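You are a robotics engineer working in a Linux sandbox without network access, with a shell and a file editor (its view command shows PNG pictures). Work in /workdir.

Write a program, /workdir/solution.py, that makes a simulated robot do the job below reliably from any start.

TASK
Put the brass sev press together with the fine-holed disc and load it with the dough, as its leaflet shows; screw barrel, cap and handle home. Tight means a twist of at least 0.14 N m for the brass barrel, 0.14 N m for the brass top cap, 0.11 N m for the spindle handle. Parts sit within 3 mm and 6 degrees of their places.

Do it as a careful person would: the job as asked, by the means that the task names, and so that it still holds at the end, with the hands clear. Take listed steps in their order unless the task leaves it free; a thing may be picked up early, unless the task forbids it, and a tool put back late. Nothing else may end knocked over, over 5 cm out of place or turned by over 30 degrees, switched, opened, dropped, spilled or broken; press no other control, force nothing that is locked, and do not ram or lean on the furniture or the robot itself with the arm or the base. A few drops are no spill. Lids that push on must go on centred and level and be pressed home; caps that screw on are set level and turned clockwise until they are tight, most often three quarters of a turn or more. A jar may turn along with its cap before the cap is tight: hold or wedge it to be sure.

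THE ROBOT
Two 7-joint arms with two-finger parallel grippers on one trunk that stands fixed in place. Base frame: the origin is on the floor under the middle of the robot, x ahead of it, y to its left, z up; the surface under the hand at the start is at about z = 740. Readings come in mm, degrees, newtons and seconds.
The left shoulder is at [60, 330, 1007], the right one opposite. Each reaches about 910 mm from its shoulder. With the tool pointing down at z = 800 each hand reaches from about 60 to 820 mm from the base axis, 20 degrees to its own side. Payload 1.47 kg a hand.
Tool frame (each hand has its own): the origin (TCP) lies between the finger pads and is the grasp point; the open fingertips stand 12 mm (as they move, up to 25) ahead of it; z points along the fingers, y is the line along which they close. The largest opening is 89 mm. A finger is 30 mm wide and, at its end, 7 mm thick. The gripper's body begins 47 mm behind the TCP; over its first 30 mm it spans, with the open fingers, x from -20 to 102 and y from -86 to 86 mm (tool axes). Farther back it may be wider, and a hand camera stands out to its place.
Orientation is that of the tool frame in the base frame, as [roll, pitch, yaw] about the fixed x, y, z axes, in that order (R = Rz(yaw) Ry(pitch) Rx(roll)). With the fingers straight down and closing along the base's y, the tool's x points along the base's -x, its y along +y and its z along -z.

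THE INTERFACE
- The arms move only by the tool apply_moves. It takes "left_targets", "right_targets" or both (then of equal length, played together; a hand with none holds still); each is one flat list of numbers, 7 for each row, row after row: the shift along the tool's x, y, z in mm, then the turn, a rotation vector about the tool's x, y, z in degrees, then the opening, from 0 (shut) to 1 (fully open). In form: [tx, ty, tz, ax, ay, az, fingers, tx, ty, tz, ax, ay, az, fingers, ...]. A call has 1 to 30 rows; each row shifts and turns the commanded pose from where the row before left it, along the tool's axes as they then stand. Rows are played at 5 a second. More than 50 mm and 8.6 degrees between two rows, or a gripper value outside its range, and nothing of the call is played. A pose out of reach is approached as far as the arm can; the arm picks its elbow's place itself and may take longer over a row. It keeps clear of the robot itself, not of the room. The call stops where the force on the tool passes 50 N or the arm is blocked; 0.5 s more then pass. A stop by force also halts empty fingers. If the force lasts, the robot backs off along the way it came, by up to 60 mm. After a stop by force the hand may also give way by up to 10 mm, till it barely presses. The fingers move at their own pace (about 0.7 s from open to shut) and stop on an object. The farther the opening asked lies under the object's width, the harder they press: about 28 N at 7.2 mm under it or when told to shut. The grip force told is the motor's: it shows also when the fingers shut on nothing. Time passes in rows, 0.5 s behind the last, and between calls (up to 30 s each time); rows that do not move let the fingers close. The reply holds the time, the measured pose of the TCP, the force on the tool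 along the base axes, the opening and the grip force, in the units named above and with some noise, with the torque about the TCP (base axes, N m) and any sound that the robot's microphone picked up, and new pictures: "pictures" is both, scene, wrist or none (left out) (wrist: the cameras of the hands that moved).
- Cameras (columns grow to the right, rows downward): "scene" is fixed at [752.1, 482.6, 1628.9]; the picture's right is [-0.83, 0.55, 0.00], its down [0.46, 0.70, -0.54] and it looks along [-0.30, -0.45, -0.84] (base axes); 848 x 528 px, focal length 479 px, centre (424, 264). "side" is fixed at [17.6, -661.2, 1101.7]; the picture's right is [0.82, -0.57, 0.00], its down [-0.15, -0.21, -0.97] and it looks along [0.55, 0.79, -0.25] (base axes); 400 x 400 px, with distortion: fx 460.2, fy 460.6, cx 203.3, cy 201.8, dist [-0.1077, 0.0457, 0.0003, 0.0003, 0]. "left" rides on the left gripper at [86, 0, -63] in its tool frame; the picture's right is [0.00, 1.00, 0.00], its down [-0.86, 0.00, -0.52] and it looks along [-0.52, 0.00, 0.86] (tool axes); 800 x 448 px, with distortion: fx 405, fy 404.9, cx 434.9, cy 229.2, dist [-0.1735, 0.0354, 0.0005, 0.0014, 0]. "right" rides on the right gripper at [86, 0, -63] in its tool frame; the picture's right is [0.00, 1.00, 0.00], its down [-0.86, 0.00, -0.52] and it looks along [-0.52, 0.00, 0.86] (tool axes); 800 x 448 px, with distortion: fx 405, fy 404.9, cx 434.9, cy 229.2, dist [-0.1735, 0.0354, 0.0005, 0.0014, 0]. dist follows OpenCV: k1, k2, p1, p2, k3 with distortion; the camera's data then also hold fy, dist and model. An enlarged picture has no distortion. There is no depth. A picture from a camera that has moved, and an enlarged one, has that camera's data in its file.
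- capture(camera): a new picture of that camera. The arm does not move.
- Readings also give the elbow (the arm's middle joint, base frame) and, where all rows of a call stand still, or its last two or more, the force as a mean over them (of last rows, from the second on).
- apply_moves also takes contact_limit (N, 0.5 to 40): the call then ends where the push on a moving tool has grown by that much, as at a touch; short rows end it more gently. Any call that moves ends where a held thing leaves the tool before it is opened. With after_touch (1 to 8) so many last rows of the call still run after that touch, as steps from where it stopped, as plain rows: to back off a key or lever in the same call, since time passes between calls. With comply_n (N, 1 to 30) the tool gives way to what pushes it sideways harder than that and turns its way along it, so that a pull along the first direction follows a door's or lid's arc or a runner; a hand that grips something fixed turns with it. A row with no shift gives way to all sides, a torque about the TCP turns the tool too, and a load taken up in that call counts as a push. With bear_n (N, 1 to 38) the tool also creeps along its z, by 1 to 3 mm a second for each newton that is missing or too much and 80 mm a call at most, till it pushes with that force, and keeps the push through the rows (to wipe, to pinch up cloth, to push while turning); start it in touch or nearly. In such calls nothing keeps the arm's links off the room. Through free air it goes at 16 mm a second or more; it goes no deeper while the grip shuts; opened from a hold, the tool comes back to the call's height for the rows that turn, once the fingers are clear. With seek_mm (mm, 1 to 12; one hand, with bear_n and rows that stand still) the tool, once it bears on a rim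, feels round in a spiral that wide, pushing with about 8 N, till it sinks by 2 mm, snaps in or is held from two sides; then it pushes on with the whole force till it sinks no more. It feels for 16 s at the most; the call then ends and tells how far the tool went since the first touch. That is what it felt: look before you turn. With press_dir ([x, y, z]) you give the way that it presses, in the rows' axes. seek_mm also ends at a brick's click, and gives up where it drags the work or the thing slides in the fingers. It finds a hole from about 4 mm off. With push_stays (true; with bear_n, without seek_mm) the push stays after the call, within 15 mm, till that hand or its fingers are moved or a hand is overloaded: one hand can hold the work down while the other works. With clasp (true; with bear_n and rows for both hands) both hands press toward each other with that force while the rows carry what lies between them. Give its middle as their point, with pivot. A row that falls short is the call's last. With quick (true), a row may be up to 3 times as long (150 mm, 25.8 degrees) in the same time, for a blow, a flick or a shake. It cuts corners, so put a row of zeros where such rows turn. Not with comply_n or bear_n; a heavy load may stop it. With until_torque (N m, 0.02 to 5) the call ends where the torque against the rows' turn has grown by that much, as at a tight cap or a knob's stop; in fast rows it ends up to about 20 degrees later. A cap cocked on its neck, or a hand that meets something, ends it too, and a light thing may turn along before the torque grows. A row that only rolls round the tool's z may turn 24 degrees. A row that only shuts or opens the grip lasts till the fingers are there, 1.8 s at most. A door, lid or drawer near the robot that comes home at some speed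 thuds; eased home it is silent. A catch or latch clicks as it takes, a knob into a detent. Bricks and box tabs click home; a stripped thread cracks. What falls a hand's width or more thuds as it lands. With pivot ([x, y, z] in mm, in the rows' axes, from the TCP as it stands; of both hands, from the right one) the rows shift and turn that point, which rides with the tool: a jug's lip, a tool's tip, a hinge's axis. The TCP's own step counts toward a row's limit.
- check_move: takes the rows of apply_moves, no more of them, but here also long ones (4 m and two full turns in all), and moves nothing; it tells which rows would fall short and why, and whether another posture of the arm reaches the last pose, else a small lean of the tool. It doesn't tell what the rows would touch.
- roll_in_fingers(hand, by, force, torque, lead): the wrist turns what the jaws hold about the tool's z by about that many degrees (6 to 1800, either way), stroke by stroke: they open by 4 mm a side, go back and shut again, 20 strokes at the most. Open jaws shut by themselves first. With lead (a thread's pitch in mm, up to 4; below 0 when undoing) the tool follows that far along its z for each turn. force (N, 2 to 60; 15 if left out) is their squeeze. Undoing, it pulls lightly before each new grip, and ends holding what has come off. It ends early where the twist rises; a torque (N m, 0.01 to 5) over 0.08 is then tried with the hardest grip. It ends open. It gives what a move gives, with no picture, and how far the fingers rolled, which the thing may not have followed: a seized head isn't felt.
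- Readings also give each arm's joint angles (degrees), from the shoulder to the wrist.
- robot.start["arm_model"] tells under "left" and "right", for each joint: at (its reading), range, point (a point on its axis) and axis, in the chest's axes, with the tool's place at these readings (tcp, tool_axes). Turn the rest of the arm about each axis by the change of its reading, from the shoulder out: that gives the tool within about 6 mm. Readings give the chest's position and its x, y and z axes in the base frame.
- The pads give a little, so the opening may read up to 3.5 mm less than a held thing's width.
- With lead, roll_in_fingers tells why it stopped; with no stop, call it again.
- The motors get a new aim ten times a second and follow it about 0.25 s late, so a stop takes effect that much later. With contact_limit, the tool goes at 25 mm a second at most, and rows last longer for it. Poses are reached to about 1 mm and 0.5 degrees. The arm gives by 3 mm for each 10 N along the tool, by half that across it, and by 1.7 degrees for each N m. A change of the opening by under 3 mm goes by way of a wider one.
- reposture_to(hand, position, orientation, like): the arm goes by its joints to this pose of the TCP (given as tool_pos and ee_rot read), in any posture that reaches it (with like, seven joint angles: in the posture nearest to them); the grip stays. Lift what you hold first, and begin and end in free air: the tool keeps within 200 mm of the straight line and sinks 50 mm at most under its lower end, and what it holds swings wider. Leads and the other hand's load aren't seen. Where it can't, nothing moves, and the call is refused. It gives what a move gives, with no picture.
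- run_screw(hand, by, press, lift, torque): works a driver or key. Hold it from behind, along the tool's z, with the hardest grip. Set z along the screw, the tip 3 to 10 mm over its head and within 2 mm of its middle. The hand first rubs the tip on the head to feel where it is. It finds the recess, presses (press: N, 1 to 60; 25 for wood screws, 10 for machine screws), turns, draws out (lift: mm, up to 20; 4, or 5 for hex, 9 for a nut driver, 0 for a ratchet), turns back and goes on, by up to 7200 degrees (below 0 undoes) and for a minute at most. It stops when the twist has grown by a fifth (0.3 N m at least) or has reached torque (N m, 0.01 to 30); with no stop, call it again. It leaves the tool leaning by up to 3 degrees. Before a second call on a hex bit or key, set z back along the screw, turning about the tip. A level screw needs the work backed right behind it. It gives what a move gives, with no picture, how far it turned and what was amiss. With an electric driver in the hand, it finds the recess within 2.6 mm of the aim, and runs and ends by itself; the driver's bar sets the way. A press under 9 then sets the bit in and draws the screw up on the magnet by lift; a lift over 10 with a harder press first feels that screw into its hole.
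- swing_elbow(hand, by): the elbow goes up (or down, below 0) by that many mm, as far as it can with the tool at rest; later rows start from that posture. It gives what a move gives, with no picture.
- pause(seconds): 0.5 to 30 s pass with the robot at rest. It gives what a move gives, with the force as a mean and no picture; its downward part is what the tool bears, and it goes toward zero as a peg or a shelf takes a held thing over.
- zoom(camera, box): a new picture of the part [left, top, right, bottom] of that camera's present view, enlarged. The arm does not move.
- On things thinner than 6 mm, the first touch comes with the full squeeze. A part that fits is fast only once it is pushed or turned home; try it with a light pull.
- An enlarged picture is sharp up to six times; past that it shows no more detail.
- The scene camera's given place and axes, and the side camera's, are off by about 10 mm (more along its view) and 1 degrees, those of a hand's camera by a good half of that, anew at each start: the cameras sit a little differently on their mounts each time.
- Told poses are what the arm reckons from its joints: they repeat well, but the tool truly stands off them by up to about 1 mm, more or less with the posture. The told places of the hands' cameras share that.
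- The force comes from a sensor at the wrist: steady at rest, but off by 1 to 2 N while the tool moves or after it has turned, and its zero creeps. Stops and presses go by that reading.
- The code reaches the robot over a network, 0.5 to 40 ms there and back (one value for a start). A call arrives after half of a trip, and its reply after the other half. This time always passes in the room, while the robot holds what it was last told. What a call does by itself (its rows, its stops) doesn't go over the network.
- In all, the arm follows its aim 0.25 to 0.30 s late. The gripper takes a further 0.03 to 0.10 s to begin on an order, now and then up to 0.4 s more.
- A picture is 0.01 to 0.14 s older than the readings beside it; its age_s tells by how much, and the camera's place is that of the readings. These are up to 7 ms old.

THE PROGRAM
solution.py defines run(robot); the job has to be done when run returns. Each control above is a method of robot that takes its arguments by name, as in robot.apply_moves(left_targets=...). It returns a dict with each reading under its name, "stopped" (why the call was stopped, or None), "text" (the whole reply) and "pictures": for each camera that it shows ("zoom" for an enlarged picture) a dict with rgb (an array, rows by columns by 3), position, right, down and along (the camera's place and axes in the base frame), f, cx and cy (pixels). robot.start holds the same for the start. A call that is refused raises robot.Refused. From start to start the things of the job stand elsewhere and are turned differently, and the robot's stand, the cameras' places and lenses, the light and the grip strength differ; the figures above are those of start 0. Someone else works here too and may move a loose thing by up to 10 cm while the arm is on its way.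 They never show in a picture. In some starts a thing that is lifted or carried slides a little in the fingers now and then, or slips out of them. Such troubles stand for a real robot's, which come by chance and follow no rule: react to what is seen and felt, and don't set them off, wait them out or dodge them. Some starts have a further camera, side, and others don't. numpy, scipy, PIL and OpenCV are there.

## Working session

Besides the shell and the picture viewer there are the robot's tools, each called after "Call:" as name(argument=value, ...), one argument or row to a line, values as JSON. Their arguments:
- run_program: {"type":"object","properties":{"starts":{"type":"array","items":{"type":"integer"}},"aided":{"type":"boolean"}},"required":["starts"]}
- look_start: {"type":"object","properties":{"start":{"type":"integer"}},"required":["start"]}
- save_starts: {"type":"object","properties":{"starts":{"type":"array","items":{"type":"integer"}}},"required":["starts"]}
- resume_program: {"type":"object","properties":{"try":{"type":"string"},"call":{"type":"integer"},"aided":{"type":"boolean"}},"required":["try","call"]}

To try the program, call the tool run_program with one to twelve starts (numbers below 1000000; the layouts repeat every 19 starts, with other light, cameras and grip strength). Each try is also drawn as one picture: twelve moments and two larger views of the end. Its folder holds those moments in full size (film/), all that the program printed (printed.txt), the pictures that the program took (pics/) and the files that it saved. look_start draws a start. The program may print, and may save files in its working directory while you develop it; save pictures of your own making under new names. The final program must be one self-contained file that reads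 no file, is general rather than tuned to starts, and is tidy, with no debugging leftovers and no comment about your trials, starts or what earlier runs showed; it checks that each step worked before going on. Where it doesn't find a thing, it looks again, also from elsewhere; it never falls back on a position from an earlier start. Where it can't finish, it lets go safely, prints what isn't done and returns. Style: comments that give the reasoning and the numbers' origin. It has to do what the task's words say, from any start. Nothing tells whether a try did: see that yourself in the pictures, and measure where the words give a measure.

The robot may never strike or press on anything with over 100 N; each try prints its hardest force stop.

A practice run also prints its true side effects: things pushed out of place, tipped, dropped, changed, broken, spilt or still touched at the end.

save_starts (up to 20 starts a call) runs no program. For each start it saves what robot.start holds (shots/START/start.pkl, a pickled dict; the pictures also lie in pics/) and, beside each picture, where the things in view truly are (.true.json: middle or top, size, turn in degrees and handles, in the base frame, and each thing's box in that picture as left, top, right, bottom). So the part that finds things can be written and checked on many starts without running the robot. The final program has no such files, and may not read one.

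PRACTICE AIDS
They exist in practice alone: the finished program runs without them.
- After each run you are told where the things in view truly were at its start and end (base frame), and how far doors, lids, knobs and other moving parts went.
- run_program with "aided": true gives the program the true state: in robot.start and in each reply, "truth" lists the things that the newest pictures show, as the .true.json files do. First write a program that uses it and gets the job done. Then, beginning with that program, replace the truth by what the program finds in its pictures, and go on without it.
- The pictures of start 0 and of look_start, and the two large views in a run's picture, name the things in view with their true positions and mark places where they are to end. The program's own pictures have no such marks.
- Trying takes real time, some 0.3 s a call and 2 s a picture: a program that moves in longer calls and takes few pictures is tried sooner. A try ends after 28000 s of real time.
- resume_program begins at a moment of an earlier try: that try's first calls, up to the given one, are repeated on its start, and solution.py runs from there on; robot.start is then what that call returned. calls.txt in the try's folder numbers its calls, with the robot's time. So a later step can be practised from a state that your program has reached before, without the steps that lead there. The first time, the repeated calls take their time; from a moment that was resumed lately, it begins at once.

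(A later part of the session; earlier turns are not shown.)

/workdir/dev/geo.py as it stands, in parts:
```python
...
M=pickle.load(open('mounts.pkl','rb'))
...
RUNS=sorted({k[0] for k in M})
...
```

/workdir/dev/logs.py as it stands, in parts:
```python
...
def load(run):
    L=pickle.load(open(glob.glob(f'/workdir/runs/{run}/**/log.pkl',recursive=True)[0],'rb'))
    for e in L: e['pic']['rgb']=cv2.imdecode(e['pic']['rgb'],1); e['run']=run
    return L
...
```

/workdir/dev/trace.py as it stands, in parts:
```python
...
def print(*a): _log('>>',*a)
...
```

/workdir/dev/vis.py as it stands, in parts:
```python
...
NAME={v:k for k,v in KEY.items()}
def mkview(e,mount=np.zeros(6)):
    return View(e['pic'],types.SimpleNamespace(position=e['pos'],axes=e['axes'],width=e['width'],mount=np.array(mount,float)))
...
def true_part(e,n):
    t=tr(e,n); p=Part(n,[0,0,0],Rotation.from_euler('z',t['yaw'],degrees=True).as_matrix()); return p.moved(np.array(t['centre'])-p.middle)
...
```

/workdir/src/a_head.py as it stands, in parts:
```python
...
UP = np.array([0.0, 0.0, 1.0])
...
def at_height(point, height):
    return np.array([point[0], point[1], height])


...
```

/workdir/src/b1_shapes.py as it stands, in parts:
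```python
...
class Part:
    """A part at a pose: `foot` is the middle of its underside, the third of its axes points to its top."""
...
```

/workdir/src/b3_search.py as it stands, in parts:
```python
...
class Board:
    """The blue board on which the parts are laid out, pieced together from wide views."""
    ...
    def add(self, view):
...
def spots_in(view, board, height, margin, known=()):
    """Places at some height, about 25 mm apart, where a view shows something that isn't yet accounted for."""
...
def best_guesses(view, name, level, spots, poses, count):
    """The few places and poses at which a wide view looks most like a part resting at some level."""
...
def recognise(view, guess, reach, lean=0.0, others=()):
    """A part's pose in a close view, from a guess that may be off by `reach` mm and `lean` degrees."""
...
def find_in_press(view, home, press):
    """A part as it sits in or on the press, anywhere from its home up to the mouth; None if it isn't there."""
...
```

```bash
        return [self.at_home(name) for name in self.built if name in ("ring", "barrel", "cap")]

    def things(self, but=None):
        return [part for name, part in self.loose.items() if name != but] + self.others + self.press()

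    def around(self, part):
        """The things that may hide some of a part from a camera."""
        return [thing for thing in self.things(part.name) if np.linalg.norm(thing.middle - part.middle) < 130.0]

    def obstacles(self, but=None):
        """Points on all the things, and on the leaflet that leans back from just beyond the board."""
        far = self.board.middle + level_direction(0) * (self.board.extent(level_direction(0)) + 25.0)
        leaflet = far + leaning(0, 36) * 330.0 + grid(330.0, 15.0, np.array([leaning(0, 36), level_direction(90)]))
        return np.vstack([leaflet[leaflet[:, 2] < SURVEY_HEIGHT]] + [part.skeleton()[::2] for part in self.things(but)])

    def clearest_heading(self, position, opening, but=None, back=UP, near=0.0, headings=range(-120, 121, 10)):
        """The heading that keeps the gripper farthest from other things; 25 mm counts as far enough."""
        points = self.obstacles(but)
        return max(headings, key=lambda heading: -abs(heading - near) / 40 + min(25.0, clearance(
            position, tool_axes(heading + self.arm.bearing(position), back), opening, points)))

    def park(self, arm):
        """Takes an arm out of the other one's way, to the front of its own shoulder."""
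        arm.rise(TRAVEL_HEIGHT)
        place = arm.shoulder + [300.0, arm.sign * 40.0 + 0.6 * self.board.middle[1], 0.0]
        arm.move(at_height(place, SURVEY_HEIGHT), arm.sign * 90)

    def use(self, arm):
        if arm is not self.arm:
            self.park(self.arms[arm is self.arms[0]])
            self.arm = arm

    def viewpoints(self, arm):
        """Places and headings from which an arm sees its half of the board; the first two cover all of it."""
        end = self.board.extent(level_direction(90))
        for ahead, aside, camera in ((0, 90, 90), (0, end - 30, 90), (130, end - 110, 0), (130, 50, 0),
                                     (-30, end - 130, -90), (-30, 0, -90)):
            place = at_height(self.board.middle + [ahead, arm.sign * aside, 0], SURVEY_HEIGHT)
            places = (place + (arm.shoulder - place) * LEVEL * share for share in np.arange(0.0, 1.0, 0.03))
            place = next(place for place in places if arm.reaches(place))
            yield place, np.clip(wrap(arm.sign * camera - arm.bearing(place)), -120, 120)

    def view_from(self, arm, place, heading):
        self.use(arm)
        arm.rise(TRAVEL_HEIGHT)
        arm.opening = FULL_OPENING
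        arm.move(place, heading)
        view = arm.look()
        self.board.add(view)
        return view

    def confirm(self, guess, reach, lean=0.0):
        """Looks closely at a supposed part. Returns its pose, or None if it isn't there."""
        view = self.arm.zoom(guess, reach + 6.0)
        part = recognise(view, guess, reach, lean, self.around(guess))
        if part.support < SURE or (part.name == "disc" and count_holes(view, part) < 15):
            return None
        return part

    def find_press(self):
        """Finds the ring, or the press so far as it is built, anywhere on the board."""
        name = [name for name in self.built if name in ("ring", "barrel", "cap")][-1]
        level = BLOCK_TOP + HOME[name]
        self.base = None
        for viewpoint in self.viewpoints(self.arm):
            view = self.view_from(self.arm, *viewpoint)
            spots = spots_in(view, self.board, Part(name, UP * level).middle[2], 0.0)
            for guess in best_guesses(view, name, level, spots, [np.eye(3)], 3):
                part = self.confirm(guess, 16.0)
                if part:
                    self.base = part.foot - UP * HOME[name]
                    return
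        raise Trouble(f"the {name} is nowhere to be seen")

    def calibrate(self):
        """Learns how the working hand's camera sits, and where the ring is.

        Turning the hand over the ring shows the camera's sideways error; views from
        two heights and off the middle show its tilt; a touch gives the true height.
        """
        arm, matches = self.arm, []

        def sight():
            ring = self.at_home("ring")
            view = arm.zoom(ring, 22.0)
            seen = recognise(view, ring, 22.0)
            if seen.support > SURE:
                matches.append(EdgeMatch(view, seen, 0.6))
                mount, ring, misfit = fit_mount(matches, ring)
                if misfit > 1.0:
                    raise Trouble("the views of the ring don't agree")
                arm.mount, self.base = mount, ring.foot

        self.base[2] = min(BLOCK_TOP, BOARD_TOP, key=lambda level: abs(level - self.base[2]))
        aside = level_direction(arm.bearing(self.base)) * -55.0
        arm.move(self.base + aside + UP * 190.0, arm.sign * 90)
        for turn in (90, 90, 0, -90, -90):
            sight()
            if turn:
                arm.roll(arm.sign * turn)
            else:
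                arm.move(at_height(self.base, BLOCK_TOP + 110.0))
        sight()
        if len(matches) < 4:
            raise Trouble("the ring is hard to make out")

        # Opened to 52 mm, the fingertips come down on the ring's rim.
        touch = self.at_home("ring").top + UP * tip_reach(52.0)
        arm.opening = 52.0
        arm.move(at_height(touch, BLOCK_TOP + 120.0), self.clearest_heading(touch + 30 * UP, 52.0, near=arm.heading))
        arm.feel_to(touch + UP * 4.0, limit=2.5)
        touched = arm.feel_to(touch - UP * 4.0, speed=5.0, limit=2.5)
        height = arm.position[2] - tip_reach(arm.width) - self.at_home("ring").height
        if not touched or abs(height - self.base[2]) > 3.5:
            raise Trouble("the ring's rim wasn't felt where it was seen")
        self.base[2] = height
        sight()

    def scan(self, view, names, fallen=False):
        """Notes those of the named parts that a wide view from the working hand shows."""
        def search(poses_of, margin):
            guesses = []
            for name in names:
                if name not in self.loose and poses_of(name):
                    # The discs are laid out on pedestals about as high as the block.
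                    level = BLOCK_TOP if name == "disc" and not fallen else BOARD_TOP
                    middle = Part(name, UP, poses_of(name)[-1]).rested(level).middle
                    spots = spots_in(view, self.board, middle[2], margin, self.things())
                    guesses += best_guesses(view, name, level, spots, poses_of(name), 3)
            for guess in sorted(guesses, key=lambda guess: -guess.support):
                taken = any(np.linalg.norm(guess.middle - thing.middle) < thing.radius for thing in self.things())
                if guess.name not in self.loose and not taken:
                    self.note(guess)

        # Upright first: what is found so needn't be searched in all the other poses.
        search(lambda name: [] if name == "handle" else [np.eye(3)], 40.0)
        spins = [Rotation.from_euler("z", spin, degrees=True).as_matrix() for spin in range(0, 180, 10)]
        search({"handle": spins, "cap": attitudes([18], 14), "piston": attitudes([25], 18)}.get, 40.0)
        if fallen:
            for index in range(max(len(FALLEN_TILTS[name]) for name in names)):
                search(lambda name: attitudes(FALLEN_TILTS[name][index:index + 1], 10), 120.0)

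    def note(self, guess):
        """Looks closely at a guess and, if it holds, remembers the part."""
        view = self.arm.zoom(guess, 14.0)
        in_stand = guess.name == "handle" and guess.tilt < 1.0
        stand = [Part("stand", guess.foot)] if in_stand else []
        part = recognise(view, guess, 16.0, 10.0, self.around(guess) + stand)
        if part.support < SURE or not TABLE_TOP - 10 < part.skeleton()[:, 2].min() < BLOCK_TOP + 30:
            return
        # The fine disc has 37 holes; the others have a star or two slots.
        if part.name == "disc" and count_holes(view, part) < 15:
            self.others.append(part)
            return
        self.loose[part.name] = part
        if in_stand and not self.stand():
            self.others.append(Part("stand", part.foot))

    def stand(self):
        return next((thing for thing in self.others if thing.name == "stand"), None)

    def missing(self):
        return [name for name in STEPS if name not in self.built and name not in self.loose]

    def get_ready(self):
        """Calibrates each hand and has it look over its half of the board."""
        for arm in self.arms:
            self.use(arm)
            for attempt in range(4):
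                try:
                    if attempt or self.base is None:
                        self.find_press()
                        # An uncalibrated camera can't tell the block from the board; the touch can.
                        self.base[2] = BOARD_TOP if attempt == 2 else BLOCK_TOP
                    self.calibrate()
                    break
                except Trouble as trouble:
                    print(f"Looking for the ring again: {trouble}")
            else:
                raise Trouble("the foot ring could not be measured")
            for viewpoint in list(self.viewpoints(arm))[:2]:
                self.scan(self.view_from(arm, *viewpoint), self.missing())

    def search_for(self, name):
        """Looks for a part from where the hand is, and then from all the viewpoints."""
        self.scan(self.arm.look(), [name], fallen=True)
        arms = sorted(self.arms, key=lambda arm: arm is not self.arm)
        for first, last in ((0, 2), (2, None)):
            for arm in arms:
                for viewpoint in list(self.viewpoints(arm))[first:last]:
                    if name in self.loose:
                        return
                    view = self.view_from(arm, *viewpoint)
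                    self.scan(view, self.missing())
                    self.scan(view, [name], fallen=True)
        if name not in self.loose:
            raise Trouble(f"the {name} is nowhere to be seen")
EOF
cat > src/e_job.py <<'EOF'


# ----------------------------------------------------------------------------
# Putting the press together
# ----------------------------------------------------------------------------

# How high over its foot the fingertips take a part, its width there, and the opening
# asked for: the thin disc and the soft dough get about half the full squeeze. On the
# barrel the tips are just over its collar and on the cap just over its lid, so that
# they can bear on these.
Grip = namedtuple("Grip", "tips width opening")
GRIPS = {"disc": Grip(-2.5, 49.0, 43.0), "barrel": Grip(83.0, 50.0, 0.0), "dough": Grip(49.0, 40.0, 35.0),
         "piston": Grip(16.5, 14.0, 0.0), "cap": Grip(18.0, 22.0, 0.0), "handle": Grip(82.0, 16.0, 0.0)}

# A thread's turns and pitch, the twist that the task calls tight, and the pushes with
# which it is run in and tightened. The ring slips on the block at about 0.008 N m for
# each newton on it, which also keeps a thread from being overdone. The handle has no
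# shoulder to bear on and slides through the fingers above some 15 N.
Thread = namedtuple("Thread", "turns pitch tight push last_push")
THREADS = {"barrel": Thread(2, 2.0, 0.14, 26.0, 35.0), "cap": Thread(2, 2.0, 0.14, 24.0, 33.0),
           "handle": Thread(6, 1.5, 0.11, 10.0, 14.0)}


class Job(Bench):
    """The leaflet's steps."""

    def __init__(self, robot):
        super().__init__(robot)
        self.in_hand = None     # the held part, in the tool's frame

    def hold(self, part):
        self.in_hand = Part(part.name, (part.foot - self.arm.position) @ self.arm.axes, self.arm.axes.T @ part.axes)

    def held(self):
        return Part(self.in_hand.name, self.arm.position + self.arm.axes @ self.in_hand.foot,
                    self.arm.axes @ self.in_hand.axes)

    def release(self, opening):
        self.arm.ease()
        self.arm.grip(opening)
        self.in_hand = None

    @staticmethod
    def grip_pose(part):
        """Where the TCP goes to take a part, and the tool's backward direction there."""
        grip = GRIPS[part.name]
        back = part.up if part.tilt > 4.0 else UP
        return part.at(grip.tips + 4.0) + back * (tip_reach(grip.width) - 4.0), back

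    @staticmethod
    def bar_headings(arm, handle):
        """The two headings at which the handle's bar passes between the fingers."""
        heading = wrap(azimuth(handle.axes[:, 0]) - arm.bearing(handle.top))
        return [heading, wrap(heading + 180.0)]

    def hover_over(self, name):
        """Brings the nearer hand over a loose part and makes sure of it. Returns the part."""
        for _ in range(4):
            if name not in self.loose:
                self.search_for(name)
            part = self.loose[name]
            self.use(min(self.arms, key=lambda arm: np.linalg.norm(part.middle - arm.shoulder)))
            arm = self.arm
            position, back = self.grip_pose(part) if part.tilt < 40.0 else (part.middle, UP)
            headings = range(-120, 121, 10)
            if name == "handle":
                headings = [heading for heading in self.bar_headings(arm, part) if abs(heading) < 130]
            heading = self.clearest_heading(position, GRIPS[name].width + 20.0, name, back, 60.0, headings)
            hover = position + back * max(TRAVEL_HEIGHT - position[2], 50.0) / back[2]
            arm.rise(TRAVEL_HEIGHT)
            arm.opening = FULL_OPENING
            arm.move(hover, heading + arm.bearing(position) - arm.bearing(hover), back)
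            seen = self.confirm(part, 16.0, 20.0)
            if seen is None:
                del self.loose[name]
                continue
            self.loose[name] = seen
            if np.linalg.norm(seen.middle - part.middle) < 12.0 and angle_between(seen.up, part.up) < 8.0:
                return seen
        raise Trouble(f"the {name} isn't found again where it was seen")

    def close_on(self, part):
        grip = GRIPS[part.name]
        self.arm.grip(grip.opening)
        if not self.arm.holds(grip.width):
            raise Trouble(f"the fingers shut to {self.arm.width:.0f} mm on the {part.name}")
        self.hold(part)

    def pick(self, part):
        """Takes a part from the hand's place over it."""
        arm, name = self.arm, part.name
        arm.grip(GRIPS[name].width + 22.0 if name != "handle" else 50.0)
        position, back = self.grip_pose(part)
        arm.move(position + back * ((arm.position - position) @ back), back=back)
        if arm.feel_to(position + back * 5.0, back):
            self.loose.clear()
            raise Trouble(f"the hand touched something on its way down to the {name}")
        seen = self.confirm(part, 5.0)
        if seen is None or np.linalg.norm(seen.middle - part.middle) > 7.0:
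            raise Trouble(f"the {name} is no longer between the fingers")
        position = self.grip_pose(seen)[0]
        arm.settle_at(position + back * 3.0, back)
        arm.feel_to(position, back)
        self.close_on(seen)
        del self.loose[name]

    def carry(self, foot):
        """Lifts the held part clear of what may be in its way and takes it, upright, to a place."""
        arm, part = self.arm, self.held()
        # A thing may have been moved by 100 mm since it was seen; the gripper is 60 mm wide of its axis.
        path = np.linspace(part.foot, foot, 20)
        tops = [thing.skeleton()[:, 2].max() for thing in self.things()
                if np.linalg.norm((path - thing.middle) * LEVEL, axis=1).min() < 160.0]
        clear = max(foot[2], max(tops, default=0.0) + 12.0)
        arm.rise(arm.position[2] + clear - part.skeleton()[:, 2].min())
        position = foot + UP * self.in_hand.foot[2]
        unturned = arm.heading + arm.bearing(arm.position) - arm.bearing(position)
        heading = self.clearest_heading(position - UP * 15.0, arm.width, "press", near=unturned)
        arm.move(position + UP * (clear - foot[2]), heading)
        if clear > foot[2] + 2.0 and arm.feel_to(position):
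            raise Trouble(f"the {part.name} touched something before it reached the press")

    def measure_fit(self):
        """Measures the held part and the press under it in one picture."""
        guess, press = self.held(), self.press()
        view = self.arm.zoom(guess, 8.0, press[-1].top + grid(30.0, 30.0))
        part = recognise(view, guess, 4.0)
        if part.support < SURE + 0.05:
            part = max(part, recognise(view, guess, 14.0, 30.0), key=lambda each: each.support)
        if part.support < SURE - 0.1 or not self.arm.holds(GRIPS[part.name].width):
            raise Trouble(f"the {part.name} isn't seen in the fingers")
        self.hold(part)
        return self.track_press(view, [part])

    def track_press(self, view, others=()):
        """Corrects the press's place by a close view. Returns whether the view shows it."""
        *lower, upper = self.press()
        others = [*others, *lower]
        upper = fit([view], slide(view, upper, grid(7.0, 0.7), others), np.array([2.0, 2.0, 0.1, 0, 0, 0]), others)
        # Half hidden and in the hand's shadow, it shows fewer edges than a part in the open.
        if upper.support > 0.45:
            self.base = at_height(upper.foot, self.base[2])
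        return upper.support > 0.45

    def bring_to_press(self):
        """Holds the part 14 mm over the press, from where the camera sees the mouth under it."""
        for _ in range(3):
            self.carry(self.press()[-1].top + UP * 14.0)
            if self.measure_fit():
                return
            self.find_press()
        raise Trouble("the press isn't seen under the hand")

    def lower_into(self, mouth, depth):
        """Lowers the held part upright into a mouth. Returns whether it went in that deep."""
        arm, part = self.arm, self.held()
        # A tilt under 1.2 degrees is within the error of measuring it.
        righting = swing(part.up, UP) if part.tilt > 1.2 else np.eye(3)
        back, position = righting @ arm.back, mouth + righting @ (arm.position - part.foot)
        arm.settle_at(position + UP * 3.0, back)
        arm.feel_to(at_height(arm.position, position[2] - depth), back, speed=12.0, limit=3.0)
        if arm.position[2] < position[2] - depth + 3.0:
            return True
        arm.rise(position[2] + 14.0)
        return False

    def insert(self):
        """Sets the held part on its thread, or lets it drop the last bit where the fingers can't follow."""
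        name = self.in_hand.name
        # If it catches on the rim, it is measured anew and tried a little to each side.
        for attempt in range(9):
            mouth = self.press()[-1].top
            if name in THREADS:
                depth = mouth[2] - self.at_home(name).foot[2] - THREADS[name].turns * THREADS[name].pitch + 1.0
            else:
                depth = self.in_hand.foot[2] - tip_reach(self.arm.width) - 1.5
            if self.lower_into(mouth + level_direction(137.5 * attempt) * 0.55 * np.sqrt(attempt), depth):
                break
            if not self.measure_fit():
                self.bring_to_press()
        else:
            raise Trouble(f"the {name} catches on the rim")
        if name not in THREADS:
            self.release(self.arm.width + 12.0)

    def inspect(self, name):
        """Looks down on the press. Returns the named part as it sits in or on it, or None."""
        arm = self.arm
        place = self.press()[-1].top + UP * (105.0 if name in ("barrel", "handle") else 70.0)
        place[2] = max(place[2], TRAVEL_HEIGHT)
        arm.rise(place[2])
        arm.opening = FULL_OPENING
        # With the camera nearly overhead it sees down into the barrel.
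        arm.move(place - unit(arm.axes[:, 0] * LEVEL) * (45.0 if name in ("dough", "piston") else 0.0))
        home = self.at_home(name)
        view = arm.zoom(self.press()[-1], 12.0, home.skeleton())
        return find_in_press(view, home, self.press())

    def regrip(self, name):
        """Lets go of a part on its thread, turns the hand back and takes hold again."""
        arm, grip = self.arm, GRIPS[name]
        part = self.let_go_of_thread() if self.in_hand else self.loose.pop(name)
        turn = 135.0 - arm.wrist
        if name == "handle":
            turn -= (arm.heading + turn - self.bar_headings(arm, part)[0]) % 180.0
        arm.roll(-turn)
        part = self.confirm(part, 5.0)
        if part is None:
            raise Trouble(f"the {name} isn't seen on its thread")
        self.base = at_height(part.middle, self.base[2])
        position = self.grip_pose(part)[0]
        arm.settle_at(position + UP * 3.0)
        arm.feel_to(position)
        self.close_on(part)

    def let_go_of_thread(self):
        """Opens the hand and lifts it off the shoulder that it bore on. Returns the part."""
        arm, part = self.arm, self.held()
        # The handle's bar needs the full opening to pass between the fingers.
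        self.release(FULL_OPENING if part.name == "handle" else arm.width + 16.0)
        arm.rise(arm.position[2] + 8.0)
        part = self.confirm(part, 8.0)
        if part is None:
            raise Trouble("the part that was turned isn't seen on its thread")
        return part

    def screw_home(self, name):
        arm, thread = self.arm, THREADS[name]
        turned, best_twist, tightenings = 0.0, 0.0, 0
        while tightenings < 5:
            if self.in_hand is None or arm.wrist < -115.0:
                self.regrip(name)
            # The torque's zero wanders as the wrist turns, so it is watched over short turns only.
            before = arm.heading
            resisted = arm.twist(self.held().middle, min(58.0, arm.wrist + 130.0), thread.push,
                                 until_torque=0.85 * thread.tight)
            turned += before - arm.heading
            if not resisted and turned < thread.turns * 360.0 + 30.0:
                continue
            tightenings += 1
            arm.bear([arm.row()] * 4, thread.last_push)
            for _ in range(2):
                arm.twist(self.held().middle, 6.0, thread.last_push, step=1.5)
            loaded = arm.reading("moment")[2]
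            self.loose[name] = part = self.let_go_of_thread()
            best_twist = max(best_twist, loaded - arm.reading("moment")[2])
            proud = part.foot[2] - self.at_home(name).foot[2]
            # A quarter more than is asked covers the error of the reading.
            if proud < 2.0 and best_twist >= thread.tight * (1.25 if tightenings < 3 else 1.0):
                self.base = at_height(part.middle, self.base[2])
                del self.loose[name]
                print(f"The {name} is home, twisted with {best_twist:.2f} N m.")
                return
        raise Trouble(f"the {name} stands {proud:.1f} mm proud after a twist of {best_twist:.2f} N m")

    def sits_right(self, part):
        """Whether a part lies in its place or, if it is screwed in, on its thread."""
        if part is None:
            return False
        thread = THREADS.get(part.name)
        offset = part.foot - self.at_home(part.name).foot
        return part.tilt < 5.0 and offset[2] < 2.5 + (thread.turns * thread.pitch if thread else 0.0)

    def install(self, name, retry):
        """One step of the leaflet."""
        if retry:
            # A part that slipped over the press may well have fallen into it.
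            part = self.inspect(name)
            if part:
                self.loose[name] = part
        if not retry or not self.sits_right(part):
            part = self.hover_over(name)
            if part.tilt > 40.0:
                raise Trouble(f"the {name} lies on its side")
            self.pick(part)
            self.bring_to_press()
            self.insert()
            if name not in THREADS and not self.sits_right(self.inspect(name)):
                raise Trouble(f"the {name} isn't seen to lie in its place")
        if name in THREADS:
            self.screw_home(name)
        else:
            self.loose.pop(name, None)
            print(f"The {name} is in.")
        self.built.append(name)

    def free_hand(self):
        """Leaves whatever the working hand holds in a safe place, and lifts the hand clear."""
        arm = self.arm
        arm.ease()
        self.release(min(arm.width + 12.0, FULL_OPENING))
        arm.rise(max(TRAVEL_HEIGHT, min(arm.position[2] + 30.0, SURVEY_HEIGHT - 20.0)))

    def build(self):
        self.get_ready()
        for name in STEPS:
            for attempt in range(6):
                try:
                    self.install(name, retry=attempt > 0)
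                    break
                except Trouble as trouble:
                    print(f"Trying the {name} again: {trouble}")
                    self.free_hand()
            else:
                raise Trouble(f"the {name} could not be put in")

    def withdraw(self):
        if self.arm:
            self.free_hand()
            self.park(self.arm)


def run(robot):
    job = Job(robot)
    for stage in (job.build, job.withdraw):
        try:
            stage()
        except Trouble as trouble:
            print(f"Stopped: {trouble}.")
    left = [name for name in STEPS if name not in job.built]
    print(f"Not done: {', '.join(left)}." if left else "The press is put together and loaded.")
EOF
python - <<'EOF'
import re
s=open('/workdir/src/b3_search.py').read()
s=s.replace('''        self.middle = self.sides = self.half_size = None
''','''        # Until the board is seen, it may be anywhere in front of the robot.
        self.middle = self.cells.mean((0, 1))
        self.sides = np.eye(3)[:2]
        self.half_size = (self.cells[-1, -1] - self.middle)[:2]
''')
s=s.replace('''    def outside(self''','''    def extent(self, direction):
        """How far the board reaches from its middle in a direction."""
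        return float(np.abs(self.sides @ direction) @ self.half_size)

    def outside(self''')
s+='''

def find_in_press(view, home, press):
    """A part as it sits in or on the press, anywhere from its home up to the mouth; None if it isn't there."""
    best = None
    for rise in np.arange(0.0, press[-1].top[2] - home.foot[2] + 6.0, 3.0):
        guess = slide(view, home.moved(UP * rise), grid(3.0, 0.75), press)
        if best is None or guess.support > best.support + 0.05:
            best = guess
    part = fit([view], best, np.array([2.0, 2.0, 2.0, 3.0, 3.0, 3.0]), press)
    if part.support < 0.5 or (part.name == "disc" and count_holes(view, part) < 15):
        return None
    return part
'''
open('/workdir/src/b3_search.py','w').write(s)
s=open('/workdir/src/c_arm.py').read()
s=s.replace('''    def zoom(self, part, margin):
        """An enlarged view of a part, with so many mm to spare all round."""''','''    def zoom(self, part, margin, *more):
        """An enlarged view of a part and any more points, with so many mm to spare all round."""''')
s=s.replace('''        points = (part.skeleton() - self.position) @ self.axes @ camera.tool[1].T + camera.tool[0]
''','''        points = (np.vstack([part.skeleton(), *more]) - self.position) @ self.axes
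        points = points @ camera.tool[1].T + camera.tool[0]
''')
open('/workdir/src/c_arm.py','w').write(s)
s=open('/workdir/src/d_bench.py').read()
s=s.replace('''        return [part for name, part in self.loose.items() if name != but] + self.others + self.press()''','''        """All that is known to stand on the table, but for the named loose part or the "press"."""
        loose = [part for name, part in self.loose.items() if name != but]
        return loose + self.others + (self.press() if but != "press" else [])''')
s=s.replace('''        arm.opening = FULL_OPENING
        arm.move(place, heading)
        view''','''        if self.in_hand is None:
            arm.opening = FULL_OPENING
        arm.move(place, heading)
        view''')
s=s.replace('''        self.built = ["ring"]
''','''        self.built = ["ring"]
        self.in_hand = None     # the part that the working hand holds, in the tool's frame
''')
s=s.replace("self.clearest_heading(touch + 30 * UP, 52.0, near=arm.heading))","self.clearest_heading(touch, 52.0, \"press\", near=arm.heading))")
open('/workdir/src/d_bench.py','w').write(s)
s=open('/workdir/src/e_job.py').read()
s=s.replace('''    def __init__(self, robot):
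        super().__init__(robot)
        self.in_hand = None     # the held part, in the tool's frame

''','')
open('/workdir/src/e_job.py','w').write(s)
EOF
cat > /workdir/dev/trace.py <<'EOF'


# ---- development tracing (not part of the final program) ----
import pickle as _pk, time as _time, traceback as _tb, builtins as _bi
_T=[]; _TR={}; _N=[0]; _J=[None]; _V=[]
_KEY=dict(disc='fine',handle='spindle')
def _f(x):
    if isinstance(x,Part): return '%s%s t%.0f s%.2f%s'%(x.name,_f(x.foot),x.tilt,x.support,_err(x))
    if isinstance(x,np.ndarray): return '['+','.join('%.1f'%v for v in x.ravel())+']'
    if isinstance(x,float): return '%.2f'%x
    if isinstance(x,(list,tuple)): return '('+' '.join(map(_f,x))+')'
    if isinstance(x,(View,Arm)): return ''
    return str(x)
def _err(p):
    t=[t for k,t in _TR.items() if _KEY.get(p.name,p.name) in k]
    return ' e'+_f(p.middle-t[0]['centre']) if t else ''
def _log(*a): _T.append('%d %.0fs '%(_N[0],_J[0].rig.readings['clock'] if _J[0] else 0)+' '.join(map(_f,a)))
def print(*a): _log('>>',*a)
_call=Rig.call
def _c(self,control,**k):
    _N[0]+=1; r=_call(self,control,**k)
    for t in r.get('truth',[]): _TR[t['name']]=t
    if r.get('pictures') and _J[0] and _J[0].arm:
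        a=_J[0].arm; _V.append(dict(n=_N[0],position=a.position,axes=a.axes,width=a.width,mount=a.mount.copy(),pic={k:v for k,v in list(r['pictures'].values())[0].items() if k!='rgb'}))
    if 'sound' in r.get('text','') or r.get('sound'): _log('SOUND',r.get('sound') or [l for l in r['text'].split('\n') if 'sound' in l])
    return r
Rig.call=_c
_S={}
def _state(j): return dict(loose={k:(p.foot,p.axes) for k,p in j.loose.items()},others=[(p.name,p.foot) for p in j.others],base=j.base,built=list(j.built),mounts=[a.mount for a in j.arms],arm=j.arms.index(j.arm),board=(j.board.middle,j.board.sides,j.board.half_size),opening=j.arm.opening,in_hand=j.in_hand and (j.in_hand.name,j.in_hand.foot,j.in_hand.axes))
def _wrap(cls,name,show=None,save=False):
    fn=getattr(cls,name)
    def w(self,*a,**k):
        if isinstance(self,Job): _J[0]=self
        if save: _S[_N[0]]=_state(self); _log('--',name,*a)
        r=fn(self,*a,**k)
        if show: _log(name,*show(self,r,*a))
        return r
    setattr(cls,name,w)
_R=[]
_rec=recognise
def recognise(view,guess,reach,lean=0.0,others=()):
    p=_rec(view,guess,reach,lean,others); _R.append((_N[0],(guess.name,guess.foot,guess.axes),reach,lean,[(o.name,o.foot,o.axes) for o in others],(p.name,p.foot,p.axes)))
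    _log('  rec',p); return p
_wrap(Job,'build')
_wrap(Job,'calibrate',lambda s,r:(s.arm.side,s.arm.mount,s.at_home('ring')))
_wrap(Job,'get_ready',lambda s,r:(list(s.loose.values()),[o.name for o in s.others]))
for _n in('install','bring_to_press','screw_home','stand_up','search_for'):
    if hasattr(Job,_n): _wrap(Job,_n,save=True)
_wrap(Job,'close_on',lambda s,r,p:(s.arm.side,s.arm.width,s.in_hand.foot,'w%.0f'%s.arm.wrist))
_wrap(Job,'measure_fit',lambda s,r:(r,s.in_hand.foot,s.at_home('ring')))
_wrap(Job,'lower_into',lambda s,r,m,d:(r,s.arm.position,d))
_wrap(Job,'inspect',lambda s,r,n:(r,))
_wrap(Arm,'twist',lambda s,r,*a:(r,s.position,'w%.0f'%s.wrist,s.reading('force'),float(s.reading('moment')[2])))
_run=run
def run(robot):
    t0=_time.process_time()
    try: _run(robot)
    except Exception: _log('>> CRASH',_tb.format_exc()[-900:])
    _log('>> cpu %.0f'%(_time.process_time()-t0))
    open('trace.txt','w').write('\n'.join(_T)+'\n'); _pk.dump(dict(views=_V,states=_S,recs=_R),open('trace.pkl','wb'))
EOF
cat > /workdir/build.sh <<'EOF'
cd /workdir; cat src/a_head.py src/b*.py src/c_arm.py src/d_bench.py src/e_job.py "$@" > solution.py; python -c "import solution"; wc -l solution.py
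EOF
sh /workdir/build.sh dev/trace.py; python -m pyflakes /workdir/solution.py 2>&1 | head -5
```

```text
1403 solution.py
python3.13: No module named pyflakes
```

```bash
cd /workdir/dev; cat > t7.py <<'EOF'
from geo import *
from collections import defaultdict
HOME = {"ring": 0.0, "disc": 8.0, "barrel": 10.8, "dough": 9.5, "piston": 69.3, "cap": 94.0, "handle": 99.0}
ORDER=list(HOME); S=defaultdict(list)
spins=[Rotation.from_euler("z", spin, degrees=True).as_matrix() for spin in range(4, 180, 10)]
for run in RUNS[3:]:
    L=load(run)
    E=[e for e in L if e['tag']=='survey'][:2]; V=[mkview(e,M[run,e['side']]) for e in E]; b=Board()
    for v in V: b.add(v)
    G=best_guesses(V[0],'handle',750,spots_in(V[0],b,802,40),spins,3); p=true_part(E[0],'handle')
    S['handle'].append('/'.join('%s%d'%('*' if np.linalg.norm(g.middle-p.middle)<10 else '',g.support*100) for g in G))
    for e in L:
        w=e['tag'].split()
        if w[0]!='after': continue
        n=NAME[w[1]]; v=mkview(e,M[run,e['side']]); i=ORDER.index(n)
        for k,lab in ((i,'there'),(i+1,'absent')):
            if k>6: continue
            top=[x for x in ORDER[:i+1] if x in('ring','barrel','cap')][-1]; base=at_height(recognise(v,true_part(e,top),3).top,764)
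            home=Part(ORDER[k],base+UP*HOME[ORDER[k]],true_part(e,ORDER[k]).axes)
            q=find_in_press(v,home,[Part(x,base+UP*HOME[x]) for x in ORDER[:k] if x in('ring','barrel','cap')])
            S[ORDER[k],lab].append('-' if q is None else '%d:%.0f,%.0f'%(q.support*100,q.foot[2]-home.foot[2],q.tilt))
for k,v in S.items(): print(k,*v)
EOF
python t7.py
```

```text
handle *54 *42 *44 *51 *43 *48 *50 
('disc', 'there') 100:-2,0 96:-1,1 81:-1,1 100:-2,1 85:0,6 80:1,4 100:-2,0 84:0,4
('barrel', 'absent') - - - - - - - -
('barrel', 'there') 94:-0,0 88:0,0 87:0,0 89:-0,0 88:-0,0 88:0,0 89:-0,0 89:0,0
('dough', 'absent') - - - - - - - -
('dough', 'there') 87:0,1 93:-1,1 80:0,1 95:-1,1 95:-1,0 95:-1,1 - 88:-1,2
('piston', 'absent') - - - 55:34,2 - - - -
('piston', 'there') 84:1,0 74:-0,0 89:1,0 82:-0,0 76:-1,0 80:0,0 80:-0,0 75:0,0
('cap', 'absent') - - - - - - - -
('cap', 'there') 89:-0,0 90:0,0 91:-0,0 90:-0,0 91:0,0 91:-1,0
('handle', 'absent') - - - - - -
('handle', 'there') 81:1,1 84:0,0 80:0,1 80:0,1 83:-0,0 79:0,1
```

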